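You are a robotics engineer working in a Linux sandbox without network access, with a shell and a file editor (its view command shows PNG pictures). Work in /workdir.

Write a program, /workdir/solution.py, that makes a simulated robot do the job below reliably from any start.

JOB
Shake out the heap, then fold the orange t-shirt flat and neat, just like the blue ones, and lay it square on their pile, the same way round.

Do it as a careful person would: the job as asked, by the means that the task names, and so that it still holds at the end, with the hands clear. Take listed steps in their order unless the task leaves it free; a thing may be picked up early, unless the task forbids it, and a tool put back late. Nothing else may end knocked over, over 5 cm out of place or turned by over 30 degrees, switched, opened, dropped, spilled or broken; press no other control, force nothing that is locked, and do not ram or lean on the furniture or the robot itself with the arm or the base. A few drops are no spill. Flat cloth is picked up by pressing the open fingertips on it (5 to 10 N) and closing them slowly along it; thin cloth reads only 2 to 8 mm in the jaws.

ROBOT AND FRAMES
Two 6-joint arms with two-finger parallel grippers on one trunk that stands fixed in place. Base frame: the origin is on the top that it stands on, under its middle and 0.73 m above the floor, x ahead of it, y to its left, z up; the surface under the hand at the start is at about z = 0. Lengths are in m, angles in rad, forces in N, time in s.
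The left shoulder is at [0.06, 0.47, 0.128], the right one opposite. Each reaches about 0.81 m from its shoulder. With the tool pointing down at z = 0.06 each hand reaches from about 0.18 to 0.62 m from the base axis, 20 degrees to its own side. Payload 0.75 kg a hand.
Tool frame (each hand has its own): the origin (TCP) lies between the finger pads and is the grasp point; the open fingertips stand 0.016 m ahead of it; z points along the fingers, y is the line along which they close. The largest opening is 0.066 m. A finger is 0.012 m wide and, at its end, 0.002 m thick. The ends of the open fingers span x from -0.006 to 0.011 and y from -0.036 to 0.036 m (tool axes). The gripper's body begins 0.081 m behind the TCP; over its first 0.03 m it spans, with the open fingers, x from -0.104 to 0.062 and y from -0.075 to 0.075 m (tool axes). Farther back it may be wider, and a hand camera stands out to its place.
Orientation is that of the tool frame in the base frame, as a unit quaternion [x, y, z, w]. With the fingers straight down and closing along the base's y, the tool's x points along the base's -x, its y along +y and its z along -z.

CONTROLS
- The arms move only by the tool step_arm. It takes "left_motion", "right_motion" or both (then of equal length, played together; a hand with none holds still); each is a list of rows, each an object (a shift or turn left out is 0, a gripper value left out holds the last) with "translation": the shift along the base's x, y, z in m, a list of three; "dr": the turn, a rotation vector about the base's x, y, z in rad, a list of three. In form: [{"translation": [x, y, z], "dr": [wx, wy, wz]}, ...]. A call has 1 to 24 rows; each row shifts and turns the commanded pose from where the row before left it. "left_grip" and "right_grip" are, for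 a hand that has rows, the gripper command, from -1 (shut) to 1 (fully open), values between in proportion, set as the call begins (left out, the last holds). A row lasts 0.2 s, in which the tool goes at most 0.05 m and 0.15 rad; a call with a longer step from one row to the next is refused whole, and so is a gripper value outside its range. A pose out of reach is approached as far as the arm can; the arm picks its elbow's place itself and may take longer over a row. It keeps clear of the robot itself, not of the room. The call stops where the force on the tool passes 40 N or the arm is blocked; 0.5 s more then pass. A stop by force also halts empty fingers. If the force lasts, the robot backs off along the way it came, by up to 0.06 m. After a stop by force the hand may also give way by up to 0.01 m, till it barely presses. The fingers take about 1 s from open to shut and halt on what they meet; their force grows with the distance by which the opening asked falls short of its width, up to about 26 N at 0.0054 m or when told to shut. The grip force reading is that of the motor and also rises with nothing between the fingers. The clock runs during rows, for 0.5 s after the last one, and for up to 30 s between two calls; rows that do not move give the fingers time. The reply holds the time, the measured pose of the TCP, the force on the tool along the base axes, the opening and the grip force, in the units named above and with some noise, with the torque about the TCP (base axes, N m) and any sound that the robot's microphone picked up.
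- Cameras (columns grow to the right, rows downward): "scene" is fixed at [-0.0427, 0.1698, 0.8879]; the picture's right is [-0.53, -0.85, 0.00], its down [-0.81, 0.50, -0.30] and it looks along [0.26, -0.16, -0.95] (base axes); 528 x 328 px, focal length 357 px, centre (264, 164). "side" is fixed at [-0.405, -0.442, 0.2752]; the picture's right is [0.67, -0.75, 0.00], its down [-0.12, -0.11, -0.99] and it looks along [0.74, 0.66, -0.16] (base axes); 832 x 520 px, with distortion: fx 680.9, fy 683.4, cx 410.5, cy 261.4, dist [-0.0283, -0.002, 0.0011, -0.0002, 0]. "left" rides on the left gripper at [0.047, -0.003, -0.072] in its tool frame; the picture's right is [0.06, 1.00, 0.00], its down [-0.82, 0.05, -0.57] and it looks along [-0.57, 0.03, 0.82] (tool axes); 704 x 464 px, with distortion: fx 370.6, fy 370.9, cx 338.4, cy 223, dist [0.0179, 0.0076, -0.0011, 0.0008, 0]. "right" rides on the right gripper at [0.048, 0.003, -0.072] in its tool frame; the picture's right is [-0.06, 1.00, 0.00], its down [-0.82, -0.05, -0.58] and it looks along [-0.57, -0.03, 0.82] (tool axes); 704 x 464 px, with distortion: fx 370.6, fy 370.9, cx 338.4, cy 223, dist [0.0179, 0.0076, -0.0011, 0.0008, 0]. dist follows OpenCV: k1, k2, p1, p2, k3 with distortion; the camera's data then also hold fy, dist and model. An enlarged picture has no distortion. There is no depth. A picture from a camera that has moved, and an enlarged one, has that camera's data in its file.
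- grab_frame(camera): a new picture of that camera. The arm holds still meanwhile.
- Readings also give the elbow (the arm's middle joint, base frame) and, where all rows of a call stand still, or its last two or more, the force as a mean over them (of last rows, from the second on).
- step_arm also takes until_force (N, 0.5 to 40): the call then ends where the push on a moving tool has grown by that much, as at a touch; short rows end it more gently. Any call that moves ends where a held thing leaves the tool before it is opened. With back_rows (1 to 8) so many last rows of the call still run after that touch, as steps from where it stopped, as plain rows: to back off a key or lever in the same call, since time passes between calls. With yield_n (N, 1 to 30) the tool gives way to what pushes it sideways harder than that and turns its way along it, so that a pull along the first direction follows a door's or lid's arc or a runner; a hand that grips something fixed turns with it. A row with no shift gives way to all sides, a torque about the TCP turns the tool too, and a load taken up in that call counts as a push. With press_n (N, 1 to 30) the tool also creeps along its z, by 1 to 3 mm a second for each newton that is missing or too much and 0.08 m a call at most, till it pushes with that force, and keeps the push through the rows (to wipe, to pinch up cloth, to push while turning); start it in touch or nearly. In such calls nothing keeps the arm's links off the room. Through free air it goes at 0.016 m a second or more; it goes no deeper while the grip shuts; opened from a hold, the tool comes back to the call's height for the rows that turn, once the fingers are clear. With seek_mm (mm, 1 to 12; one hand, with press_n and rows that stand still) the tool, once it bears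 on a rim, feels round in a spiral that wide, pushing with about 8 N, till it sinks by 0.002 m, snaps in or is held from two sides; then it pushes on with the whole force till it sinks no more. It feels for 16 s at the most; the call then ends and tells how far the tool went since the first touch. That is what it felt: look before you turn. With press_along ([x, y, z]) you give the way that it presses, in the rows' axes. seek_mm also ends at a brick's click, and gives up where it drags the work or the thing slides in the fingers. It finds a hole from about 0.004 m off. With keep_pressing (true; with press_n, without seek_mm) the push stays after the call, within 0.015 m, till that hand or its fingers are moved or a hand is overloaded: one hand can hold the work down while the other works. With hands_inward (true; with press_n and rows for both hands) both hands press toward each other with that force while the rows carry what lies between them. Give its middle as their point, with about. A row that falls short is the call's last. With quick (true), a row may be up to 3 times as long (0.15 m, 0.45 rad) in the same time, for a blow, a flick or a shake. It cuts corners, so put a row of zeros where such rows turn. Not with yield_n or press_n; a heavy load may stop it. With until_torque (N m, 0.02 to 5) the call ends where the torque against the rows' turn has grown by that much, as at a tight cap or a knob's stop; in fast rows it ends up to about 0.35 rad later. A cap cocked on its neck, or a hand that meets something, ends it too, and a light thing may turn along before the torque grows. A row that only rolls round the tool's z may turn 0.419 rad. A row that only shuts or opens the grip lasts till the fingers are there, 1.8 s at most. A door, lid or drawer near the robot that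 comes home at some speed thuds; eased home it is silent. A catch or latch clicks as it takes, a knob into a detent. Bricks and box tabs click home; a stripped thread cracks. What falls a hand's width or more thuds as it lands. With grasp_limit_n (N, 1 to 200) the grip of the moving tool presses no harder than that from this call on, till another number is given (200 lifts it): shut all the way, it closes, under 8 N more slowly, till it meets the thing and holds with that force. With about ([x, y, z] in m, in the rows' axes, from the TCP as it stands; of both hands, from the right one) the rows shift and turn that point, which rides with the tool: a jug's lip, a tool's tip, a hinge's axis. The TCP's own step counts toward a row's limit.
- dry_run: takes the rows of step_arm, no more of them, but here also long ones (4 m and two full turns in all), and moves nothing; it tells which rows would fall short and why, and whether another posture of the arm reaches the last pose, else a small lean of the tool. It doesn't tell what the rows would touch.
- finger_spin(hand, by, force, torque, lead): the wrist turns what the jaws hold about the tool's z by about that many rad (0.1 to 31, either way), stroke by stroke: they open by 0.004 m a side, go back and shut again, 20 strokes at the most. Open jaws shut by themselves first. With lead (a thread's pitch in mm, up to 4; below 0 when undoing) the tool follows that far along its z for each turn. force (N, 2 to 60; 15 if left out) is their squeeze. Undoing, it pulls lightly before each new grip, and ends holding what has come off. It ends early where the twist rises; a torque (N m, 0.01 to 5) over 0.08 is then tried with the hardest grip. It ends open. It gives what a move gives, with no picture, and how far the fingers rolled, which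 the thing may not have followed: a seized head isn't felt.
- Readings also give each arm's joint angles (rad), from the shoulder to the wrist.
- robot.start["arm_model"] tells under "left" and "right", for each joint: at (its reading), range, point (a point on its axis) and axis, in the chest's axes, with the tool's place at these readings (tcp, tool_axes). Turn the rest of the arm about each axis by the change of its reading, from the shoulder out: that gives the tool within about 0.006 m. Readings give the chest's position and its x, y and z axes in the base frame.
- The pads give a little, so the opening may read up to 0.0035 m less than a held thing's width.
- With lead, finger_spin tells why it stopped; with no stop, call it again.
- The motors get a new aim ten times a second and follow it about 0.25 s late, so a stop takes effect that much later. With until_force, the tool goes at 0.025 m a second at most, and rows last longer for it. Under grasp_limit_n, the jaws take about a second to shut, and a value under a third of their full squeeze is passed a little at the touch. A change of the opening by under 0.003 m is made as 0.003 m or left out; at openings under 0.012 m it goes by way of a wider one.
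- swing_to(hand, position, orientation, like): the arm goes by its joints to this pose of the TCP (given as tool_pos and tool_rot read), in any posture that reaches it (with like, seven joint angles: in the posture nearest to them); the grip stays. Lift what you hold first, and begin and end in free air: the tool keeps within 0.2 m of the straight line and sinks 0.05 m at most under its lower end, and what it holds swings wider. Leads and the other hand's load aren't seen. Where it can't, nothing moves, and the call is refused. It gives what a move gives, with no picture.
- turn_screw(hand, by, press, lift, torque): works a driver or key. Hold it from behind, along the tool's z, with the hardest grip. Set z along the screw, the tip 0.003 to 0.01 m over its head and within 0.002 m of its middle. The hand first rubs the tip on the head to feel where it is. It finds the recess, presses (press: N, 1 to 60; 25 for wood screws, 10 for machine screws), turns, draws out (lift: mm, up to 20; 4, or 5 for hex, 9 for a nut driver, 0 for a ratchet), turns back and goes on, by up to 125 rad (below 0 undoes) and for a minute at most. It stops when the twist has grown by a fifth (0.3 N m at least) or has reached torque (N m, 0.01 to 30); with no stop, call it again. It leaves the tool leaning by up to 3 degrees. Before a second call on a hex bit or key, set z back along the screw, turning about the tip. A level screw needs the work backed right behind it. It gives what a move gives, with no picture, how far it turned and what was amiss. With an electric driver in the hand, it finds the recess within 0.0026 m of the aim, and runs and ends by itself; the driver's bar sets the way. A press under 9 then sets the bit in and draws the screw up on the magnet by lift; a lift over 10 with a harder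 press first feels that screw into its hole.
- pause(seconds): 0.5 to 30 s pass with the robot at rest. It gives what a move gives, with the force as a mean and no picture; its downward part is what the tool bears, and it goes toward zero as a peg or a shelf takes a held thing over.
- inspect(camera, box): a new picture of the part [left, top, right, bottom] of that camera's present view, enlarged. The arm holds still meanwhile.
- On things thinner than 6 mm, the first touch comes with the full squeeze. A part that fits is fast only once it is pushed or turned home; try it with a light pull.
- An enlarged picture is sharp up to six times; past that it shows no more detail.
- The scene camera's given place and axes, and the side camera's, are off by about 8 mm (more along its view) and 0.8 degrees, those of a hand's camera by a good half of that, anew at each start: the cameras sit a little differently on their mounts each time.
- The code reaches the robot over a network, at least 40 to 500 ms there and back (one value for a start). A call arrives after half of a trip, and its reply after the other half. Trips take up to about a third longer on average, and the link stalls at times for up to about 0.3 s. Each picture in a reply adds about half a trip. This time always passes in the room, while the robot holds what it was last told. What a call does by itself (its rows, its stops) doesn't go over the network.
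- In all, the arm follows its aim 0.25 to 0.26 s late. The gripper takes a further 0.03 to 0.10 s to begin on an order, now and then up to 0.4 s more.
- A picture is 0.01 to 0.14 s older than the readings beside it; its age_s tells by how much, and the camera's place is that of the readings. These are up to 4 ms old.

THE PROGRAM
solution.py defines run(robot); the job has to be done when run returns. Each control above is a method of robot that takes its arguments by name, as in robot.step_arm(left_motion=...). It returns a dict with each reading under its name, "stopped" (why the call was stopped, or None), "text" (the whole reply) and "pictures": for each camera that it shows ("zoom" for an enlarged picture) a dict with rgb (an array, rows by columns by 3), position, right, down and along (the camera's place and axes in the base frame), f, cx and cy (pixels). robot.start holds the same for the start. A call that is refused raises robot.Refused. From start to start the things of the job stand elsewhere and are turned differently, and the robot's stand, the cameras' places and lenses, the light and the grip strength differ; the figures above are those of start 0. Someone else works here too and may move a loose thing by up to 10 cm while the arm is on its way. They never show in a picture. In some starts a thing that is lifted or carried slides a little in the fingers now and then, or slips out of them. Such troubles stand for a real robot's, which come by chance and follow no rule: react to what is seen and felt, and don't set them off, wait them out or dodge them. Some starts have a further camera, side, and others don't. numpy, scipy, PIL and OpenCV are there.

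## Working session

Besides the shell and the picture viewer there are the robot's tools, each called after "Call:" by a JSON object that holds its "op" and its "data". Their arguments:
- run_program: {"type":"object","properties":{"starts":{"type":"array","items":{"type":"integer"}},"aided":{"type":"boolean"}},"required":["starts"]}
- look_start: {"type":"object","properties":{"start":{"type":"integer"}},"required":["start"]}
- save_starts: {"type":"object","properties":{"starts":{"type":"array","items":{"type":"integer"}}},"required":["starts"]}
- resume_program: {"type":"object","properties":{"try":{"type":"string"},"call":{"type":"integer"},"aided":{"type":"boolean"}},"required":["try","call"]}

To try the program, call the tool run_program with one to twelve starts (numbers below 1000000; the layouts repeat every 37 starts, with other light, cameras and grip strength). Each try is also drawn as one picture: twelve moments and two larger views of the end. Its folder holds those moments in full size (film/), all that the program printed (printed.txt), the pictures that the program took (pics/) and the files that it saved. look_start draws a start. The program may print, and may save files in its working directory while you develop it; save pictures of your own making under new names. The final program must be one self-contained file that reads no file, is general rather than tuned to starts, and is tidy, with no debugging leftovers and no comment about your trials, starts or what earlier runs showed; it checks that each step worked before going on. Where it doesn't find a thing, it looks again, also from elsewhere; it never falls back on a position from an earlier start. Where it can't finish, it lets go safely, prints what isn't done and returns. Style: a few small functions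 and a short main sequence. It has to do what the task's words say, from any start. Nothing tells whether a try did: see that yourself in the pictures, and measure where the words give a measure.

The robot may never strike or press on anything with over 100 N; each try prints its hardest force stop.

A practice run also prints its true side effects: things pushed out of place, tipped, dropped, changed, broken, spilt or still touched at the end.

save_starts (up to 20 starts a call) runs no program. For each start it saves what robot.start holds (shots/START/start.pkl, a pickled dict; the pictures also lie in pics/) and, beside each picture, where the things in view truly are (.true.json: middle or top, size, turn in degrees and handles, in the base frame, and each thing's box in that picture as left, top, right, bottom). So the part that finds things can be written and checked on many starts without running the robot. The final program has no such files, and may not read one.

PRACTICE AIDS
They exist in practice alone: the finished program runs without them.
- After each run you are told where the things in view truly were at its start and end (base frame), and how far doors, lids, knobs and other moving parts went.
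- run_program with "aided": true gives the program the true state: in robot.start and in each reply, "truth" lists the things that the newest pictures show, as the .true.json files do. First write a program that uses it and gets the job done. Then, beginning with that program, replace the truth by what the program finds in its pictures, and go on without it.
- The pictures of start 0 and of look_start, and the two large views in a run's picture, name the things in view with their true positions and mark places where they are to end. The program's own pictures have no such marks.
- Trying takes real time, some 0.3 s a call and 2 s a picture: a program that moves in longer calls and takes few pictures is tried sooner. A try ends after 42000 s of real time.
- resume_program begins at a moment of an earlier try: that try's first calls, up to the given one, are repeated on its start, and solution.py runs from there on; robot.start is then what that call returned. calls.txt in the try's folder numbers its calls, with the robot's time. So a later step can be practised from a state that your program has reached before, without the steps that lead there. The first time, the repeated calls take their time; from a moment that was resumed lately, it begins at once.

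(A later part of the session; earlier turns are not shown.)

View /workdir/pics/m0.png

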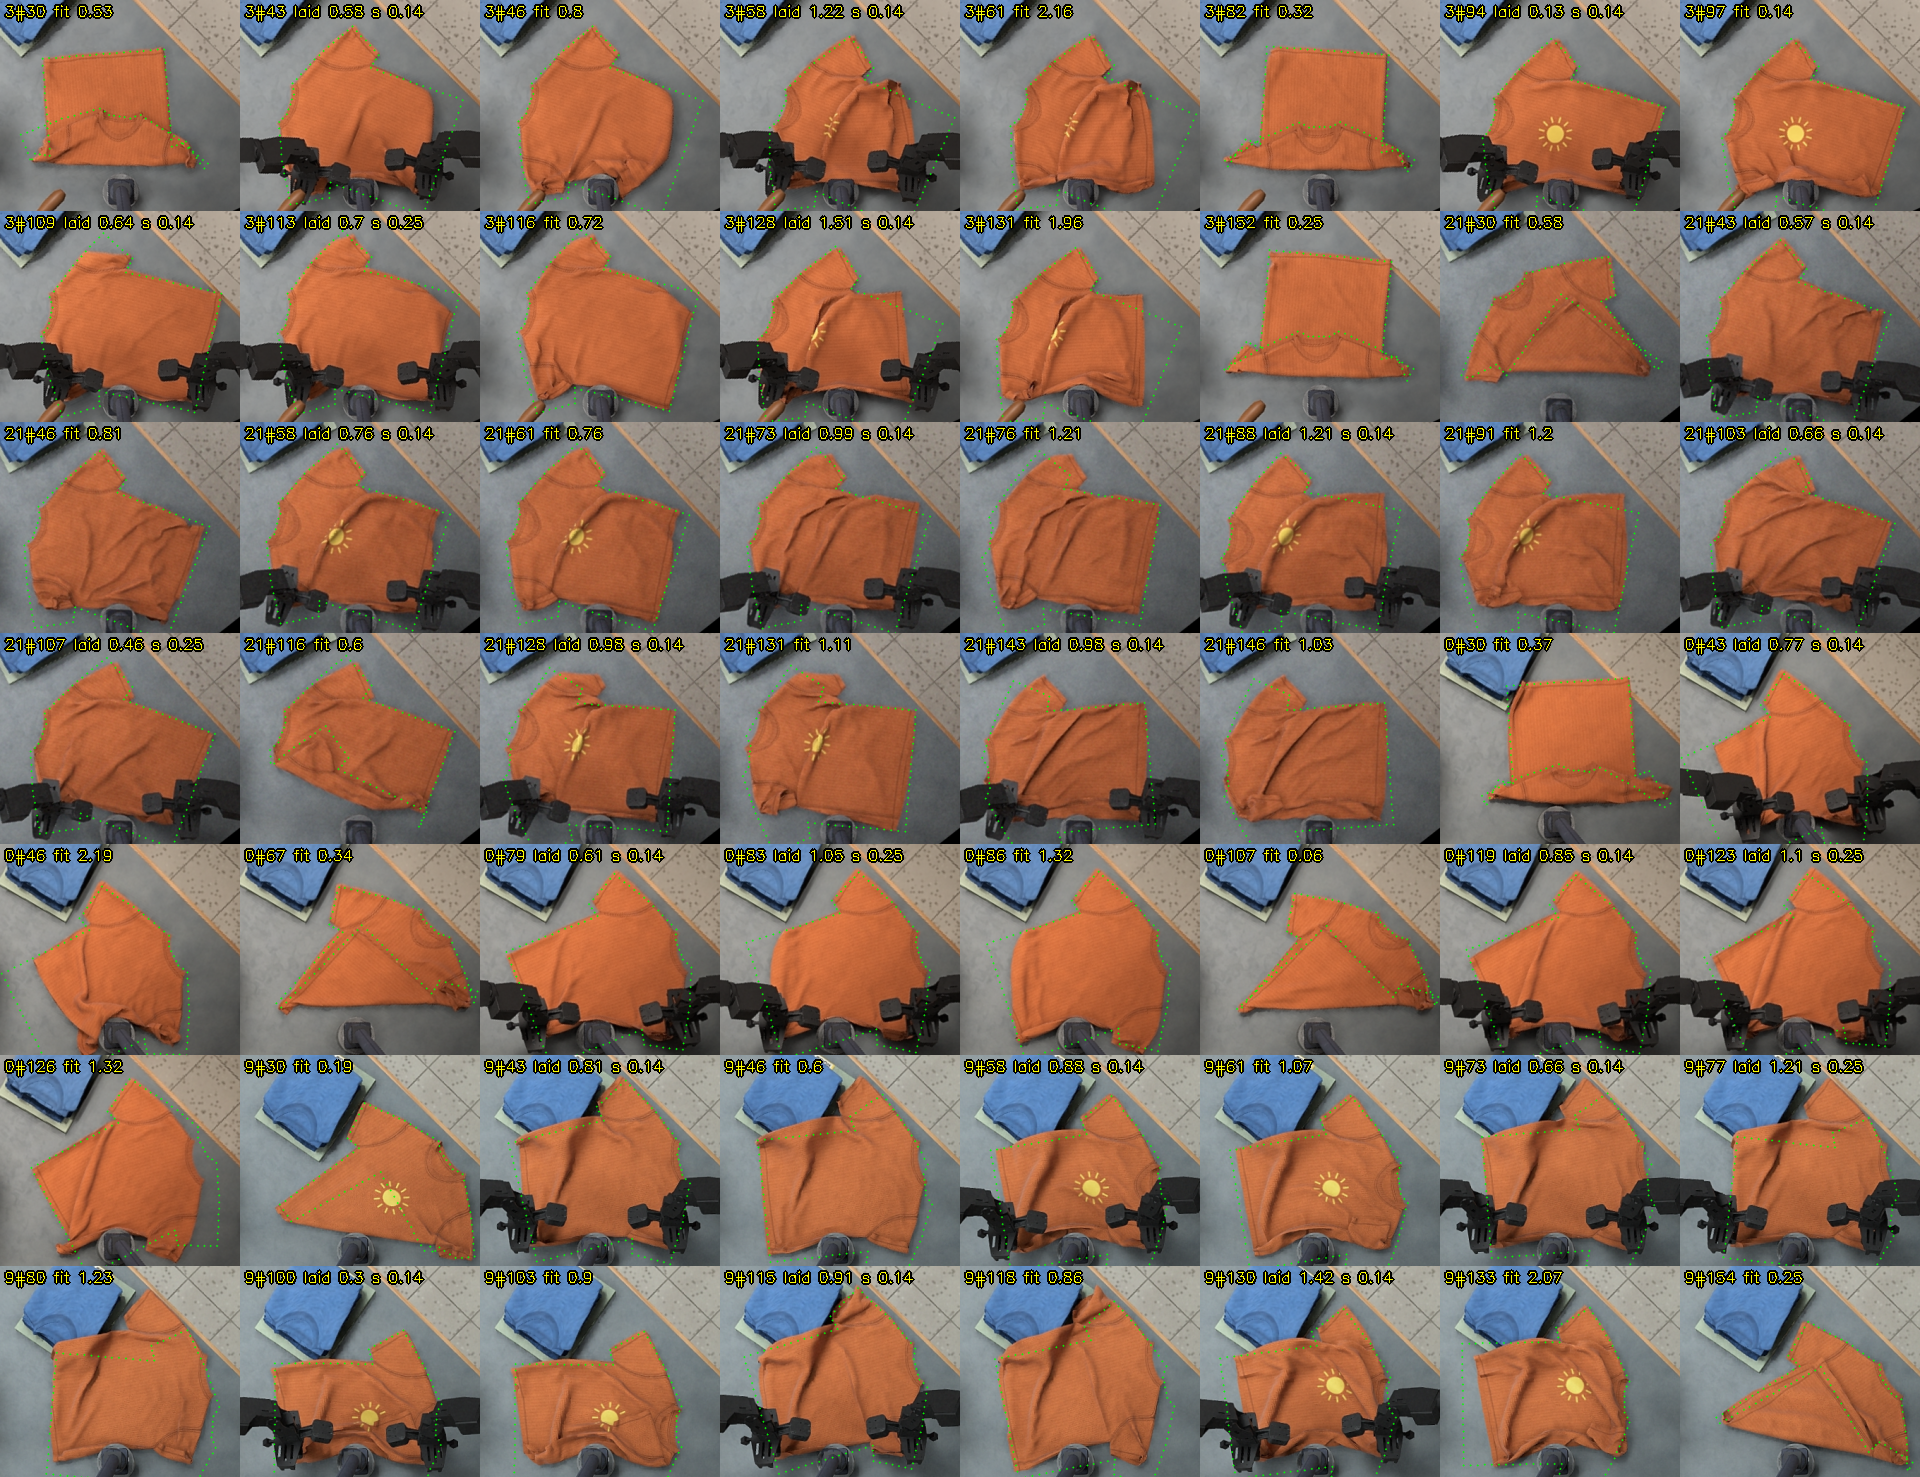

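```bash
cd /workdir && grep -v TRUTH runs/042_start21/log.txt | sed -n '/^62 /,/^76 /p' | cut -c1-260; echo; grep -v TRUTH runs/042_start0/log.txt | sed -n '/^108 /,/^126 /p' | cut -c1-260
```

```text
62 step_arm right=11 left=11 right_grip=0.09 left_grip=0.09 quick=True w=1638 t=127.8 L[0.4684, 0.0642, 0.0958] F[-17.1, 16.5, -4.2] q=-1.3 n=0 g=0.0353 R[0.307, -0.2154, 0.0973] F[0.8, 0.1, 5.9] q=-0.2 n=0 g=0.0347
63 grab_frame camera=right w=1641
sight right [ 0.3  -0.21] [0.008 0.   ] 0.022
64 grab_frame camera=left w=1647
sight left [0.47  0.064] [-0.003 -0.001] 0.017
65 step_arm right=1 left=1 w=1662 t=129.5 L[0.4676, 0.0663, 0.0363] F[18.5, -19.1, -0.5] q=-1.4 n=0 g=0.0353 R[0.3108, -0.2126, 0.0575] F[1.3, 1.8, 4.6] q=-0.2 n=0 g=0.0347
66 step_arm right=7 left=7 press_n=6 w=1686 t=131.6 L[0.471, 0.0642, 0.0201] F[6.3, -6.0, 9.4] q=-1.4 n=0 g=0.0355 R[0.3122, -0.2115, 0.0189] F[1.3, 1.3, 12.5] q=-0.2 n=0 g=0.0347
67 step_arm right=5 left=5 right_grip=-1.0 left_grip=-1.0 press_n=6 w=1722 t=134.5 L[0.4715, 0.0636, 0.0198] F[-0.1, -1.1, 7.8] q=-1.4 n=33 g=0.0032 R[0.311, -0.2112, 0.0189] F[-0.4, 0.8, 9.5] q=-0.2 n=33 g=0.0023
68 step_arm left=7 right=7 quick=True w=1750 t=136.7 L[0.2237, 0.1321, 0.3732] F[0.5, 0.1, -6.9] q=-0.7 n=33 g=0.0032 R[0.2218, -0.2042, 0.3753] F[-4.2, -8.7, -12.1] q=-0.3 n=33 g=0.0023
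69 step_arm left=12 press_n=3 w=1788 t=139.8 L[0.223, 0.1473, 0.3766] F[6.4, -13.8, 13.0] q=-0.7 n=33 g=0.0032
taut left 0.335 0.35
70 step_arm left=6 right=6 quick=True w=1813 t=142.0 L[0.421, 0.1524, 0.5575] F[-8.8, 5.9, -14.8] q=-1.0 n=34 g=0.0029 R[0.3891, -0.2108, 0.5175] F[-8.4, -4.3, -13.1] q=-0.8 n=33 g=0.0021
71 step_arm left=9 right=9 quick=True w=1847 t=144.7 L[0.4902, 0.1377, 0.5849] F[-8.3, 4.3, -8.7] q=-1.1 n=33 g=0.0029 R[0.4565, -0.2197, 0.5447] F[-6.0, -1.9, -7.1] q=-0.9 n=33 g=0.0021
72 step_arm left=20 right=20 w=1901 t=149.6 L[0.0334, 0.1947, 0.058] F[0.9, -0.5, 5.1] q=-0.5 n=33 g=0.0029 R[0.0378, -0.1544, 0.0514] F[0.8, 1.0, 5.2] q=-0.3 n=33 g=0.0023
73 grab_frame camera=scene w=1904
laid [0.194, 0.022, 2.853, -0.009, 1.014] 0.99 s 0.14 flaw 1.97 astray 0.026 print False
74 step_arm left=1 right=1 w=1919 t=150.9 L[0.0327, 0.1882, 0.0399] F[0.2, 0.8, 4.2] q=-0.6 n=33 g=0.0029 R[0.0367, -0.1503, 0.0325] F[0.7, -4.3, 3.7] q=-0.3 n=33 g=0.0023
75 step_arm left=11 right=11 left_grip=0.06 right_grip=0.06 quick=True w=1955 t=154.3 L[0.2849, 0.4234, 0.2026] F[-7.8, 1.7, -4.8] q=-0.0 n=0 g=0.0349 R[0.2966, -0.4175, 0.1989] F[-8.3, -2.0, -4.3] q=-0.0 n=0 g=0.0353
76 grab_frame camera=scene w=1958

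108 step_arm left=8 right=8 left_grip=0.09 right_grip=0.09 quick=True w=3250 t=251.2 L[0.0692, 0.2063, 0.0983] F[1.5, 0.1, 4.3] q=1.1 n=0 g=0.0347 R[0.3753, 0.0264, 0.0864] F[-11.6, -17.5, -3.6] q=-0.0 n=0 g=0.035
109 grab_frame camera=left w=3251
sight left [0.094 0.216] [-0.022 -0.012] 0.017
110 grab_frame camera=right w=3252
sight right [0.404 0.06 ] [-0.016 -0.016] 0.029
111 step_arm left=1 right=1 w=3254 t=253.8 L[0.0694, 0.2051, 0.0566] F[1.2, -0.6, 5.2] q=1.1 n=0 g=0.0347 R[0.3821, 0.0363, 0.0604] F[2.2, 2.6, 4.2] q=-0.0 n=0 g=0.035
112 step_arm left=7 right=7 press_n=6 w=3271 t=256.1 L[0.0691, 0.2044, 0.0155] F[0.9, 0.4, 20.9] q=1.1 n=3 g=0.0357 R[0.384, 0.0392, 0.0208] F[7.1, 10.5, 13.2] q=-0.0 n=0 g=0.0347
113 step_arm left=5 right=5 left_grip=-1.0 right_grip=-1.0 press_n=6 w=3379 t=262.8 L[0.0696, 0.2074, 0.0155] F[0.6, 6.2, 9.4] q=1.1 n=26 g=0.0028 R[0.3808, 0.0407, 0.0206] F[2.7, 7.3, 9.1] q=-0.0 n=5 g=0.0047
114 step_arm left=7 right=7 quick=True w=3408 t=265.1 L[0.1894, 0.2106, 0.3772] F[-3.9, 4.7, -9.1] q=-0.2 n=27 g=0.0025 R[0.1916, -0.1345, 0.3697] F[0.9, 0.9, -5.0] q=-0.6 n=4 g=0.0043
115 step_arm left=12 press_n=3 w=3439 t=268.4 L[0.1938, 0.2171, 0.3737] F[3.8, -10.1, 8.7] q=-0.3 n=26 g=0.0025
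taut left 0.339 0.346
116 step_arm left=5 right=5 quick=True w=3459 t=270.6 L[0.365, 0.2087, 0.5225] F[-2.5, 1.4, -2.5] q=-0.8 n=26 g=0.0025 R[0.3993, -0.1589, 0.5531] F[-6.9, -4.0, -13.3] q=-0.9 n=4 g=0.0043
117 step_arm left=5 right=5 quick=True w=3481 t=272.6 L[0.4316, 0.2123, 0.545] F[3.7, -2.9, 8.6] q=-0.9 n=26 g=0.0025 R[0.4665, -0.1527, 0.578] F[-9.0, -5.9, -13.1] q=-1.0 n=3 g=0.0043
118 step_arm left=20 right=20 w=3537 t=277.5 L[0.0047, 0.168, 0.0524] F[2.8, -1.7, 4.9] q=-0.3 n=26 g=0.0025 R[0.0031, -0.1864, 0.055] F[1.1, 3.0, 5.2] q=-0.5 n=3 g=0.0043
119 grab_frame camera=scene w=3542
laid [0.176, -0.014, 0.344, 3.13, 1.002] 0.85 s 0.14 flaw 1.7 astray 0.061 print False
120 step_arm left=10 right=10 quick=True w=3578 t=281.2 L[0.3991, 0.1649, 0.543] F[-7.2, 5.2, -14.5] q=-0.9 n=26 g=0.0025 R[0.3974, -0.2056, 0.5466] F[-8.2, -4.7, -16.4] q=-0.9 n=26 g=0.0025
121 step_arm left=5 right=5 quick=True w=3597 t=283.1 L[0.4693, 0.1594, 0.5672] F[-7.9, 5.5, -13.2] q=-1.0 n=26 g=0.0025 R[0.4619, -0.206, 0.5751] F[-3.3, -1.3, -2.1] q=-1.0 n=26 g=0.0025
122 step_arm left=20 right=20 w=3659 t=288.1 L[0.005, 0.1691, 0.0525] F[1.3, -1.9, 5.2] q=-0.4 n=27 g=0.0025 R[0.002, -0.1871, 0.0545] F[0.8, 1.9, 5.3] q=-0.4 n=26 g=0.0025
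123 grab_frame camera=scene w=3666
laid [0.178, -0.014, 0.424, 3.198, 0.974] 1.1 s 0.25 flaw 2.2 astray 0.08 print False
124 step_arm left=1 right=1 w=3689 t=290.2 L[0.0035, 0.1642, 0.0314] F[1.3, 3.8, 2.9] q=-0.4 n=26 g=0.0025 R[0.0011, -0.1815, 0.0346] F[1.1, -3.7, 4.4] q=-0.4 n=26 g=0.0025
125 step_arm left=11 right=11 left_grip=0.06 right_grip=0.06 quick=True w=3718 t=293.8 L[0.2594, 0.4101, 0.1965] F[-7.4, 1.4, -3.8] q=-0.0 n=0 g=0.0357 R[0.2684, -0.4389, 0.2052] F[-6.8, -0.6, -3.9] q=-0.0 n=0 g=0.0344
126 grab_frame camera=scene w=3721
```

```bash
cd /workdir && for s in 16 26 10 5 1 11 13 4; do echo == $s; grep -E '^(taut|laid|SETB|FORCE|site)' runs/042_start$s/log.txt | cut -c1-150; done; python3 dev/fits.py '042_start16,042_start26,042_start10,042_start5,042_start1,042_start11,042_start13,042_start4' 240 8 laid
```

```text
== 16
FORCE 3
site left [ 0.21   0.033 -0.   ] 0.0
site left [ 0.205 -0.002  0.209] 1.2
site right [ 0.208  0.012 -0.25 ] 2.0
taut left 0.333 0.341
taut right 0.341 0.345
laid [0.184, 0.015, 2.911, -0.02, 0.988] 0.17 s 0.14 flaw 0.34 astray 0.026 print False
taut left 0.125 0.134
== 26
FORCE 3
site left [ 0.208  0.024 -0.   ] 0.0
site left [0.204 0.006 0.258] 3.2
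site right [ 0.214  0.019 -0.31 ] 5.5
SETBACK the cloth slipped from the fingers
taut left 0.335 0.348
taut right 0.348 0.354
laid [0.181, 0.003, 2.76, -0.003, 0.996] 0.41 s 0.14 flaw 0.83 astray 0.038 print False
taut left 0.332 0.345
laid [0.189, 0.001, 2.793, 0.012, 0.993] 0.5 s 0.14 flaw 1.01 astray 0.034 print True
taut left 0.336 0.351
laid [0.191, 0.045, 2.94, 0.127, 1.003] 0.1 s 0.14 flaw 0.2 astray 0.042 print False
taut left 0.125 0.134
== 10
FORCE 1
site left [ 0.208  0.027 -0.   ] 0.0
site left [ 0.203 -0.003  0.159] 1.3
site right [ 0.214  0.018 -0.31 ] 3.9
taut left 0.329 0.33
taut right 0.33 0.333
laid [0.183, 0.007, 0.109, 3.1, 1.002] 0.2 s 0.14 flaw 0.4 astray 0.034 print True
taut left 0.338 0.339
laid [0.2, 0.003, 0.129, 3.233, 1.012] 0.21 s 0.14 flaw 0.42 astray 0.02 print False
taut left 0.131 0.133
== 5
FORCE 1
site left [ 0.216 -0.006  0.   ] 0.0
site left [ 0.205 -0.001  0.234] 1.3
site right [ 0.21   0.013 -0.266] 1.7
taut left 0.336 0.338
taut right 0.338 0.34
laid [0.193, 0.024, 2.859, -0.138, 0.986] 0.26 s 0.14 flaw 0.53 astray 0.022 print True
taut left 0.338 0.342
laid [0.203, -0.012, 2.843, -0.018, 1.012] 0.16 s 0.14 flaw 0.36 astray 0.028 print False
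taut left 0.141 0.143
== 1
FORCE 3
site left [ 0.213 -0.037 -0.034] 0.0
site left [ 0.205 -0.005  0.196] 1.0
site right [ 0.208 -0.018 -0.42 ] 15.2
taut left 0.331 0.341
taut right 0.341 0.353
laid [0.162, -0.031, 2.667, 0.047, 0.922] 1.03 s 0.14 flaw 2.06 astray 0.053 print True
taut left 0.339 0.349
laid [0.17, -0.029, 2.642, 0.242, 1.016] 0.42 s 0.14 flaw 1.16 astray 0.051 print True
taut left 0.332 0.34
laid [0.172, 0.024, 2.818, 0.056, 1.027] 0.19 s 0.14 flaw 0.37 astray 0.062 print False
taut left 0.145 0.153
== 11
FORCE 1
site left [0.212 0.023 0.   ] 0.0
site left [ 0.205 -0.002  0.209] 1.0
site right [ 0.205  0.005 -0.19 ] 0.8
taut left 0.33 0.332
taut right 0.332 0.334
laid [0.181, -0.004, 2.923, 0.088, 1.005] 0.26 s 0.14 flaw 0.51 astray 0.033 print False
taut left 0.132 0.135
== 13
FORCE 3
site left [ 0.214  0.008 -0.   ] 0.0
site left [ 0.207 -0.004  0.176] 0.8
site right [ 0.209  0.004 -0.166] 0.9
taut left 0.334 0.342
taut right 0.342 0.357
laid [0.217, 0.0, 2.91, -0.019, 1.02] 0.49 s 0.14 flaw 0.98 astray 0.02 print True
taut left 0.332 0.347
laid [0.203, 0.007, 3.021, 0.009, 0.994] 0.45 s 0.14 flaw 0.89 astray 0.013 print False
taut left 0.118 0.12
SETBACK stopped in row 2 (left hand): the held thing left the tool; the commanded pose is now the measured one
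SETBACK stopped in row 3 (left hand): the held thing left the tool; the commanded pose is now the measured one
SETBACK the shirt hangs bunched up
taut left 0.332 0.346
laid [0.185, 0.043, 0.321, 3.234, 0.99] 0.31 s 0.14 flaw 0.62 astray 0.058 print False
SETBACK an arm fell short of its aim
SETBACK the cloth slipped from the fingers
== 4
FORCE 1
site left [ 0.201 -0.036 -0.039] 0.0
site left [ 0.206 -0.001  0.227] 1.5
site right [ 0.21  -0.016 -0.435] 18.4
taut left 0.335 0.339
taut right 0.339 0.34
laid [0.213, 0.024, 0.125, 3.16, 0.988] 0.76 s 0.14 flaw 1.52 astray 0.057 print True
taut left 0.33 0.331
laid [0.208, -0.01, 0.207, 3.065, 1.005] 0.37 s 0.14 flaw 0.75 astray 0.014 print False
taut left 0.137 0.139
```

View /workdir/pics/m0.png

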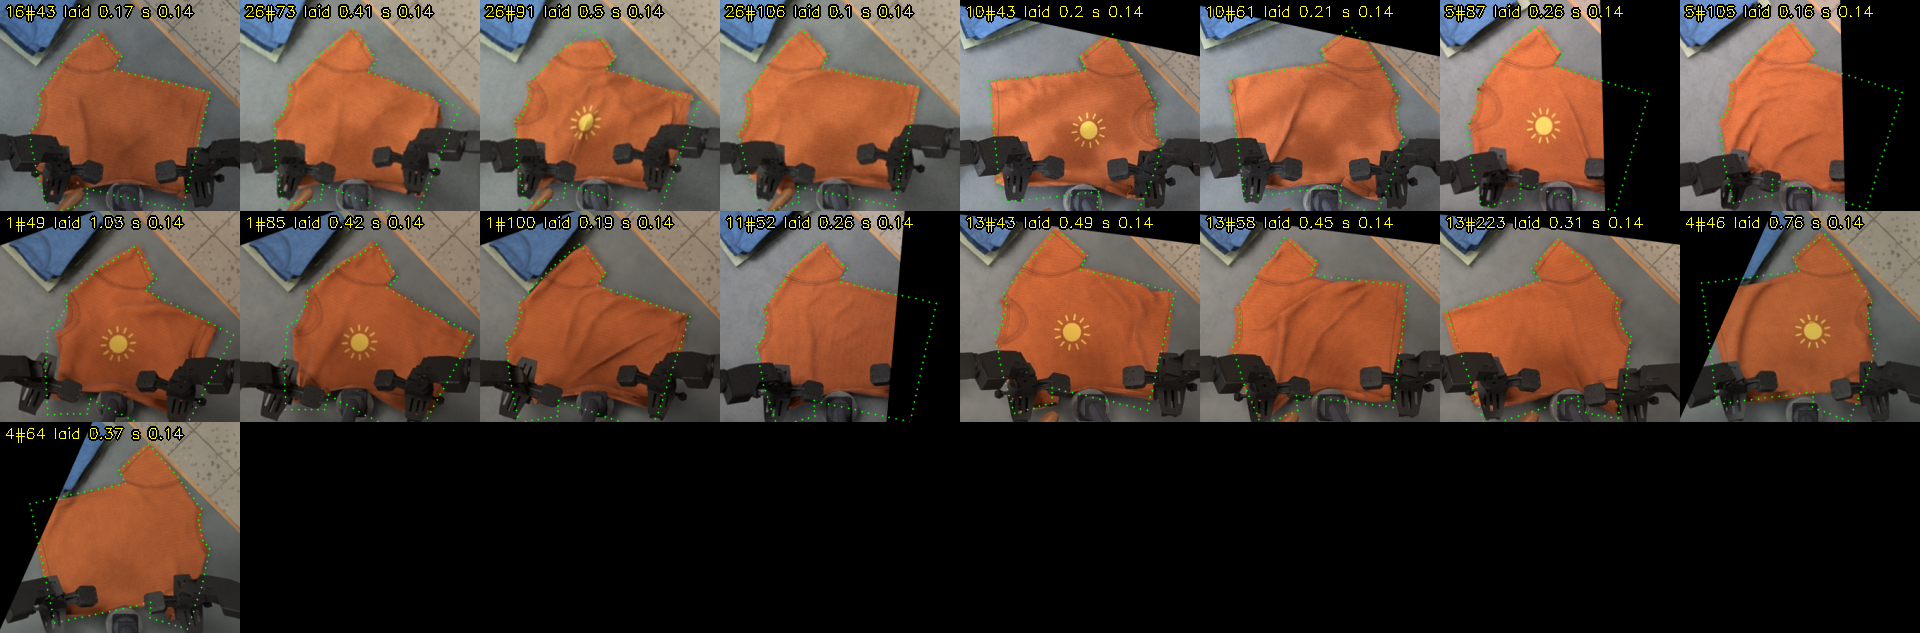

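```bash
cd /workdir && for s in 26 5 10 13; do echo "== $s"; awk '/^packet/{p=1} p{print} /^result|^SETB/{if(p) exit}' runs/042_start$s/log.txt | grep -v -E 'TRUTH|grab_frame' | sed -E 's/step_arm //; s/ w=[0-9]+//; s/ q=[-0-9.]+//g; s/(left|right)_grip/g/g' | cut -c1-230 | head -22; done
```

```text
== 26
packet [ 0.24  -0.048] -1.309 [0.207 0.258] fill 0.91
172 left=17 right=17 g=0.36 g=0.36 quick=True t=325.2 L[0.2701, 0.1005, 0.0797] F[1.7, 0.3, 5.5] n=0 g=0.0446 R[0.338, -0.2085, 0.0835] F[2.0, -1.0, 4.3] n=0 g=0.0454
173 left=1 right=1 t=326.3 L[0.2528, 0.0652, 0.058] F[-5.3, 6.6, 3.1] n=0 g=0.0446 R[0.3269, -0.1699, 0.0618] F[-7.1, -4.4, 3.4] n=0 g=0.0454
174 left=7 right=7 press_n=6 t=328.4 L[0.2553, 0.0608, 0.0327] F[1.0, 2.0, 7.7] n=0 g=0.0432 R[0.33, -0.168, 0.0151] F[-3.5, -4.4, 10.8] n=0 g=0.0449
175 left=15 right=15 press_n=3 t=332.1 L[0.2676, 0.0161, 0.0349] F[-5.0, 8.4, 3.9] n=0 g=0.0444 R[0.3189, -0.121, 0.0185] F[-5.9, -10.4, 11.2] n=0 g=0.0455
176 left=5 right=5 g=-1.0 g=-1.0 t=338.7 L[0.2666, 0.0156, 0.0317] F[-5.7, 6.6, 4.0] n=28 g=0.006 R[0.3191, -0.1199, 0.0188] F[-2.3, -7.8, 11.8] n=6 g=0.0088
span 0.123 0.1859247936349835 0
178 left=13 right=13 t=342.3 L[0.2956, 0.0227, 0.2944] F[-5.7, 6.6, -6.1] n=29 g=0.006 R[0.2814, -0.1284, 0.2839] F[0.9, 0.7, -5.8] n=6 g=0.0085
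179 left=2 right=2 t=343.5 L[0.2972, 0.0214, 0.3018] F[-8.7, 8.9, -7.0] n=28 g=0.006 R[0.2831, -0.1268, 0.297] F[-1.1, -1.3, -7.0] n=6 g=0.0085
off [array([-0.   ,  0.001,  0.004]), array([ 0.002, -0.   ,  0.002])]
180 left=12 press_n=3 t=346.6 L[0.3042, 0.0303, 0.2888] F[8.8, -11.6, 2.8] n=28 g=0.006
taut left 0.125 0.134
182 left=24 right=24 t=352.8 L[0.5702, 0.3031, 0.1191] F[17.3, -0.4, -3.5] n=28 g=0.0059 R[0.4927, 0.162, 0.1271] F[3.6, 4.3, 2.8] n=5 g=0.008
183 left=2 right=2 t=353.9 L[0.5391, 0.3228, 0.0787] F[14.4, -0.3, -1.8] n=28 g=0.0061 R[0.4618, 0.1798, 0.0866] F[3.8, 5.1, 5.2] n=6 g=0.0083
184 left=2 right=2 t=355.0 L[0.5375, 0.3246, 0.0804] F[8.0, -2.7, -5.6] n=28 g=0.006 R[0.4631, 0.184, 0.0838] F[-11.1, -20.0, 4.3] n=6 g=0.0085
   BLUE [[0.554, 0.234, 0.043], 60.0]
off [array([-0.002, -0.001, -0.005]), array([ 0.001, -0.001, -0.   ])]
186 left=7 right=7 g=0.52 g=0.52 t=357.6 L[0.5299, 0.3813, 0.0975] F[1.7, -1.3, -6.4] n=0 g=0.0502 R[0.4329, 0.1394, 0.0908] F[2.4, 4.6, -5.1] n=0 g=0.0502
   BLUE [[0.508, 0.19, 0.045], 69.0]
187 left=15 right=15 g=0.52 g=0.52 quick=True t=361.4 L[0.2918, 0.4196, 0.1993] F[8.9, -1.0, 1.7] n=0 g=0.0502 R[0.2909, -0.4162, 0.1971] F[8.3, 1.2, 2.0] n=0 g=0.0503
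   BLUE [[0.509, 0.191, 0.043], 69.0]
189 left=3 g=1.0 quick=True t=363.1 L[0.3943, 0.3048, 0.3397] F[-9.3, 3.8, -9.3] n=0 g=0.066
== 5
packet [ 0.242 -0.02 ] -1.265 [0.218 0.258] fill 0.9
174 left=17 right=17 g=0.36 g=0.36 quick=True t=320.5 L[0.2645, 0.1441, 0.0843] F[3.7, -1.1, 4.0] n=0 g=0.0451 R[0.3249, -0.1924, 0.0856] F[3.4, 0.5, 3.7] n=0 g=0.0445
175 left=1 right=1 t=321.3 L[0.247, 0.1081, 0.0614] F[-7.0, 6.4, 2.8] n=0 g=0.0451 R[0.3121, -0.1554, 0.062] F[-8.1, -5.9, 3.4] n=0 g=0.0445
176 left=7 right=7 press_n=6 t=323.4 L[0.2505, 0.1029, 0.0312] F[1.6, 1.1, 6.8] n=0 g=0.0437 R[0.3153, -0.1518, 0.0268] F[-3.4, -5.4, 12.1] n=0 g=0.0434
177 left=15 right=15 press_n=3 t=327.0 L[0.2626, 0.0581, 0.0331] F[-6.7, 9.3, 4.6] n=0 g=0.0448 R[0.2995, -0.1062, 0.0272] F[-6.9, -7.3, 3.6] n=0 g=0.0445
178 left=5 right=5 g=-1.0 g=-1.0 t=333.5 L[0.2624, 0.0571, 0.031] F[-6.7, 7.6, 3.2] n=8 g=0.0081 R[0.2978, -0.1043, 0.0267] F[-6.3, -6.4, 3.8] n=28 g=0.0067
span 0.141 0.1695601520839181 0.017461993123893405
180 left=13 right=13 t=337.1 L[0.2867, 0.0588, 0.2795] F[-7.6, 6.0, -6.3] n=7 g=0.0081 R[0.2702, -0.1059, 0.2691] F[1.3, 0.3, -6.4] n=28 g=0.0067
181 left=2 right=2 t=338.1 L[0.2895, 0.056, 0.2839] F[-8.1, 8.5, -6.4] n=7 g=0.0081 R[0.2722, -0.1086, 0.2786] F[0.6, 2.2, -8.2] n=28 g=0.0067
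off [array([-0.001,  0.002,  0.003]), array([ 0.   ,  0.001, -0.   ])]
182 left=12 press_n=1 t=341.2 L[0.2919, 0.0574, 0.2842] F[1.1, -4.4, 2.4] n=7 g=0.0081
taut left 0.141 0.143
184 left=24 right=24 t=346.8 L[0.5892, 0.3214, 0.0872] F[-4.0, -0.9, 2.7] n=6 g=0.0076 R[0.4554, 0.2082, 0.0772] F[-14.6, -23.5, 1.5] n=28 g=0.0064
185 left=2 right=2 t=347.9 L[0.5886, 0.3257, 0.0806] F[-22.7, -1.9, 0.9] n=6 g=0.0076 R[0.4558, 0.209, 0.0803] F[-14.3, -23.6, 2.7] n=28 g=0.0064
off [array([-0.003, -0.001, -0.003]), array([-0.001, -0.   , -0.001])]
187 left=7 right=7 g=0.52 g=0.52 t=350.1 L[0.6004, 0.3769, 0.0854] F[5.3, 0.1, -2.7] n=0 g=0.0493 R[0.4263, 0.1643, 0.0905] F[-1.8, -2.4, -6.8] n=0 g=0.0501
   BLUE [[0.569, 0.299, 0.042], 35.0]
188 left=15 right=15 g=0.52 g=0.52 quick=True t=354.0 L[0.2913, 0.4169, 0.2027] F[9.3, -1.7, 3.1] n=0 g=0.0498 R[0.2901, -0.4133, 0.2034] F[9.0, 2.5, 3.5] n=0 g=0.0501
   BLUE [[0.569, 0.299, 0.043], 35.0]
190 left=3 g=1.0 quick=True t=355.5 L[0.3953, 0.3158, 0.3379] F[-10.5, 5.0, -10.3] n=0 g=0.0658
192 left=3 quick=True t=357.0 L[0.2931, 0.4141, 0.2036] F[7.3, -2.3, 4.6] n=0 g=0.0658
result [ 0.025 -0.012] 0.101 [0.205 0.232] fill 0.77 blue 0.0032 False
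== 10
packet [ 0.23  -0.058] 1.709 [0.215 0.248] fill 0.9
119 left=16 right=16 g=0.36 g=0.36 quick=True t=246.9 L[0.289, 0.1172, 0.0842] F[2.7, -0.9, 4.3] n=0 g=0.0451 R[0.302, -0.2135, 0.0881] F[2.1, -0.8, 4.2] n=0 g=0.0451
120 left=1 right=1 t=248.0 L[0.2642, 0.0822, 0.0624] F[-7.9, 7.6, 2.1] n=0 g=0.0451 R[0.2932, -0.1782, 0.0631] F[-7.3, -4.3, 2.0] n=0 g=0.0451
121 left=7 right=7 press_n=6 t=250.2 L[0.267, 0.078, 0.0294] F[-0.1, 4.1, 9.9] n=0 g=0.0439 R[0.2983, -0.1732, 0.0257] F[-2.6, -7.2, 16.7] n=0 g=0.0442
122 left=16 right=16 press_n=3 t=254.3 L[0.2724, 0.0311, 0.0297] F[-6.2, 11.7, 7.1] n=0 g=0.0449 R[0.29, -0.1262, 0.0258] F[-5.6, -14.5, 11.5] n=0 g=0.0444
123 left=5 right=5 g=-1.0 g=-1.0 t=257.0 L[0.2711, 0.0292, 0.0282] F[-8.3, 8.1, 2.7] n=18 g=0.0085 R[0.2876, -0.1238, 0.0253] F[-6.3, -4.4, 3.2] n=31 g=0.0062
span 0.131 0.16024738451705253 0.04441636823515405
125 left=13 right=13 t=261.0 L[0.2789, 0.0277, 0.2677] F[-5.5, 6.5, -5.4] n=18 g=0.0083 R[0.2723, -0.1242, 0.259] F[2.5, 0.5, -5.6] n=31 g=0.0062
126 left=2 right=2 t=262.3 L[0.2881, 0.0326, 0.2762] F[-8.1, 8.6, -6.9] n=18 g=0.0083 R[0.2734, -0.1217, 0.2706] F[1.4, 1.8, -6.4] n=31 g=0.0062
off [array([-0.001,  0.001,  0.004]), array([0.002, 0.001, 0.001])]
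127 left=12 press_n=1 t=265.6 L[0.2911, 0.0345, 0.2768] F[1.8, -6.0, 2.4] n=18 g=0.0083
taut left 0.131 0.133
129 left=24 right=24 t=271.8 L[0.5976, 0.2848, 0.0832] F[-22.9, -0.3, -0.2] n=16 g=0.0078 R[0.4682, 0.196, 0.0777] F[-13.1, -19.2, 4.3] n=31 g=0.006
130 left=2 right=2 t=273.1 L[0.606, 0.2901, 0.0807] F[-26.4, -1.2, 0.8] n=17 g=0.0078 R[0.469, 0.2028, 0.0797] F[-12.9, -21.8, 3.0] n=31 g=0.006
off [array([-0.002, -0.001, -0.002]), array([ 0.003, -0.   , -0.001])]
132 left=7 right=7 g=0.52 g=0.52 t=275.9 L[0.6159, 0.3474, 0.0876] F[-7.3, -0.4, -4.4] n=0 g=0.0506 R[0.4375, 0.1602, 0.0882] F[5.4, 7.2, -5.3] n=0 g=0.0501
   BLUE [[0.584, 0.275, 0.043], 27.0]
133 left=14 right=14 g=0.52 g=0.52 quick=True t=279.6 L[0.2879, 0.4147, 0.2017] F[9.0, -0.9, 4.0] n=0 g=0.0506 R[0.292, -0.4192, 0.2004] F[8.5, 2.7, 2.6] n=0 g=0.0501
135 left=3 g=1.0 quick=True t=281.6 L[0.4015, 0.3161, 0.3424] F[-11.2, 5.5, -11.6] n=0 g=0.066
137 left=3 quick=True t=283.7 L[0.2869, 0.4138, 0.2064] F[8.2, -2.5, 4.8] n=0 g=0.066
result [0.001 0.006] 0.333 [0.2   0.217] fill 0.83 blue 0.0068 True
== 13
packet [ 0.25  -0.054] -1.344 [0.216 0.258] fill 0.89
118 left=16 right=16 g=0.36 g=0.36 quick=True t=204.0 L[0.2833, 0.1432, 0.0819] F[1.9, 0.7, 3.7] n=0 g=0.0445 R[0.3072, -0.1781, 0.0856] F[1.7, -1.1, 3.7] n=0 g=0.0449
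119 left=1 right=1 t=204.8 L[0.2641, 0.1086, 0.06] F[-5.1, 4.7, 3.1] n=0 g=0.0445 R[0.299, -0.1401, 0.0641] F[-7.4, -5.3, 3.6] n=0 g=0.0449
120 left=7 right=7 press_n=6 t=206.8 L[0.2672, 0.1043, 0.0251] F[0.3, 5.5, 11.8] n=0 g=0.0437 R[0.3001, -0.1369, 0.0273] F[-7.5, -10.7, 9.9] n=0 g=0.0441
121 left=16 right=16 press_n=3 t=210.6 L[0.2773, 0.0573, 0.0253] F[-4.8, 7.7, 5.4] n=0 g=0.0445 R[0.2921, -0.0892, 0.029] F[-5.2, -9.2, 5.4] n=0 g=0.0449
122 left=5 right=5 g=-1.0 g=-1.0 t=217.1 L[0.2759, 0.0557, 0.0232] F[-4.4, 4.8, 2.4] n=7 g=0.0073 R[0.2896, -0.0864, 0.028] F[-4.3, -4.0, 3.3] n=34 g=0.009
span 0.119 0.17289268059849605 0.013297250433976449
124 left=13 right=13 t=220.4 L[0.2832, 0.0542, 0.2802] F[-5.4, 2.6, -6.2] n=6 g=0.0071 R[0.2752, -0.0867, 0.2714] F[3.1, 2.9, -4.0] n=33 g=0.0084
125 left=2 right=2 t=221.5 L[0.2895, 0.0547, 0.2897] F[-8.6, 4.9, -6.5] n=6 g=0.0071 R[0.276, -0.0865, 0.2815] F[1.6, 4.0, -5.2] n=33 g=0.0082
off [array([-0.001,  0.   ,  0.005]), array([ 0.001,  0.001, -0.   ])]
126 left=12 press_n=3 t=224.5 L[0.2926, 0.0574, 0.2886] F[1.9, -7.9, 1.5] n=6 g=0.0071
taut left 0.118 0.12
128 left=24 right=24 t=230.1 L[0.5646, 0.3207, 0.0944] F[13.5, -3.8, -3.3] n=7 g=0.0071 R[0.4773, 0.1948, 0.1065] F[3.8, 3.9, 4.2] n=32 g=0.008
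129 left=1 right=1 t=230.9 L[0.5503, 0.3314, 0.0685] F[13.1, -3.5, -4.9] n=7 g=0.0073 R[0.4654, 0.2013, 0.0833] F[-9.8, -17.6, 3.2] n=32 g=0.008
130 left=2 right=2 t=232.7 L[0.5672, 0.351, 0.0936] F[-1.5, -0.6, -0.6] n=23 g=0.0 R[0.4537, 0.2115, 0.0981] F[2.5, 4.1, 0.2] n=32 g=0.008 !! stopped in row 2 (left hand): the held thing left the tool; the commanded pose is now th
SETBACK stopped in row 2 (left hand): the held thing left the tool; the commanded pose is now the measured one
```

```bash
cd /workdir && grep -h -A12 'def lay_sideways' dev/job_v11_039.py dev/job_v12_040.py dev/job_v13_041.py | grep -E 'span|slant|holds' | cut -c1-200; for r in 036 037 038 039 040 041; do echo $r $(cat runs/${r}_*/log.txt | grep -c '^laid'); cat runs/${r}_*/log.txt | grep '^laid' | head -2; done; python3 dev/judge.py '042*'
```

```text
    holds = np.array([site.point(0.02 - a, b) for a, b in HOLDS])
    squeeze = min(1, (norm(arms.tip("left") - arms.tip("right")) + 0.005) / norm(holds[0] - holds[1]))
    ends = {h: holds.mean(0) + squeeze * (p - holds.mean(0)) for (h, _), p in zip(site.holds(), holds)}
    for slant in (0.13, 0.25):
        shake_and_lay(arms, ends, site.point(0.265, -0.128), site.angle - slant * SIDE[site.hem_hand])
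    holds = np.array([site.point(0.02 - a, b) for a, b in HOLDS])
    squeeze = min(1, (apart + 0.04) / norm(holds[0] - holds[1]))
    ends = {h: holds.mean(0) + squeeze * (p - holds.mean(0)) for (h, _), p in zip(site.holds(), holds)}
    for slant in SLANTS:
        shake_and_lay(arms, ends, site.point(0.265, -0.128), site.angle - slant * SIDE[site.hem_hand])
        note("laid", fit.round(3).tolist(), round(cost, 2), "s", slant, "short", round(short, 3), "print", shows_print(view, cloth),
    holds = np.array([site.point(0.02 - a, b) for a, b in HOLDS])
    squeeze = min(1, (norm(arms.tip("left") - arms.tip("right")) + 0.04) / norm(holds[0] - holds[1]))
    ends = {h: holds.mean(0) + squeeze * (p - holds.mean(0)) for (h, _), p in zip(site.holds(), holds)}
    slant = 0.17  # the hem's hand is held higher, or the shoulders roll in
        shake_and_lay(arms, ends, site.point(0.265, -0.128), site.angle - slant * SIDE[site.hem_hand])
        astray = max(norm(laid.local(arms.tip(h)[:2]) - (0.02 - a, b)) for h, (a, b) in site.holds())
036 0
037 0
038 0
039 0
040 94
laid [0.175, -0.011, 2.826, -0.056, 0.997] 0.16 s 0.13 short 0.01 print True apart [0.335 0.353 0.345]
laid [0.176, -0.018, 2.802, -0.04, 1.004] 0.18 s 0.0 short 0.015 print True apart [0.335 0.353 0.346]
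041 65
laid [0.175, 0.045, 0.298, 3.073, 1.005] 0.14 s 0.17 flaw 0.4 astray 0.053 print True
laid [0.181, -0.003, 0.319, 3.078, 0.986] 0.57 s 0.17 flaw 1.64 astray 0.047 print False
042_start1     near  -8.9 far  10.1 collar -11.4 fold  10.0 turn   1.7 size 19.0 x 21.4 neck (-2.4,-10.8) top 0.092 | blue moved (0.0,0.0) 0
042_start10    near  -8.8 far   8.6 collar  -8.1 fold  10.6 turn  14.2 size 17.4 x 18.7 neck (-3.1, -6.8) top 0.115 | blue moved (2.1,-2.2) 5
042_start11    near  -8.1 far   8.4 collar  -8.5 fold  11.4 turn   5.5 size 16.5 x 19.9 neck ( 0.8, -6.2) top 0.103 | blue moved (1.3,-1.0) 0
042_start16    near -10.7 far   7.2 collar -13.7 fold   7.5 turn  -5.9 size 17.9 x 21.3 neck (-2.1,-12.5) top 0.101 | blue moved (0.0,0.0) 0
042_start26    near -12.2 far   3.5 collar  -9.5 fold   8.6 turn  24.2 size 15.7 x 18.1 neck (-2.5, -5.7) top 0.113 | blue moved (-5.9,-1.8) 9
042_start4     near  -9.7 far   9.8 collar  -8.6 fold  12.6 turn -10.9 size 19.5 x 21.3 neck ( 1.3, -6.5) top 0.094 | blue moved (-0.1,0.1) 1
042_start5     near  -7.3 far  12.3 collar -10.9 fold   9.5 turn   7.2 size 19.6 x 20.4 neck (-1.1,-10.7) top 0.102 | blue moved (3.8,-2.9) 1
```

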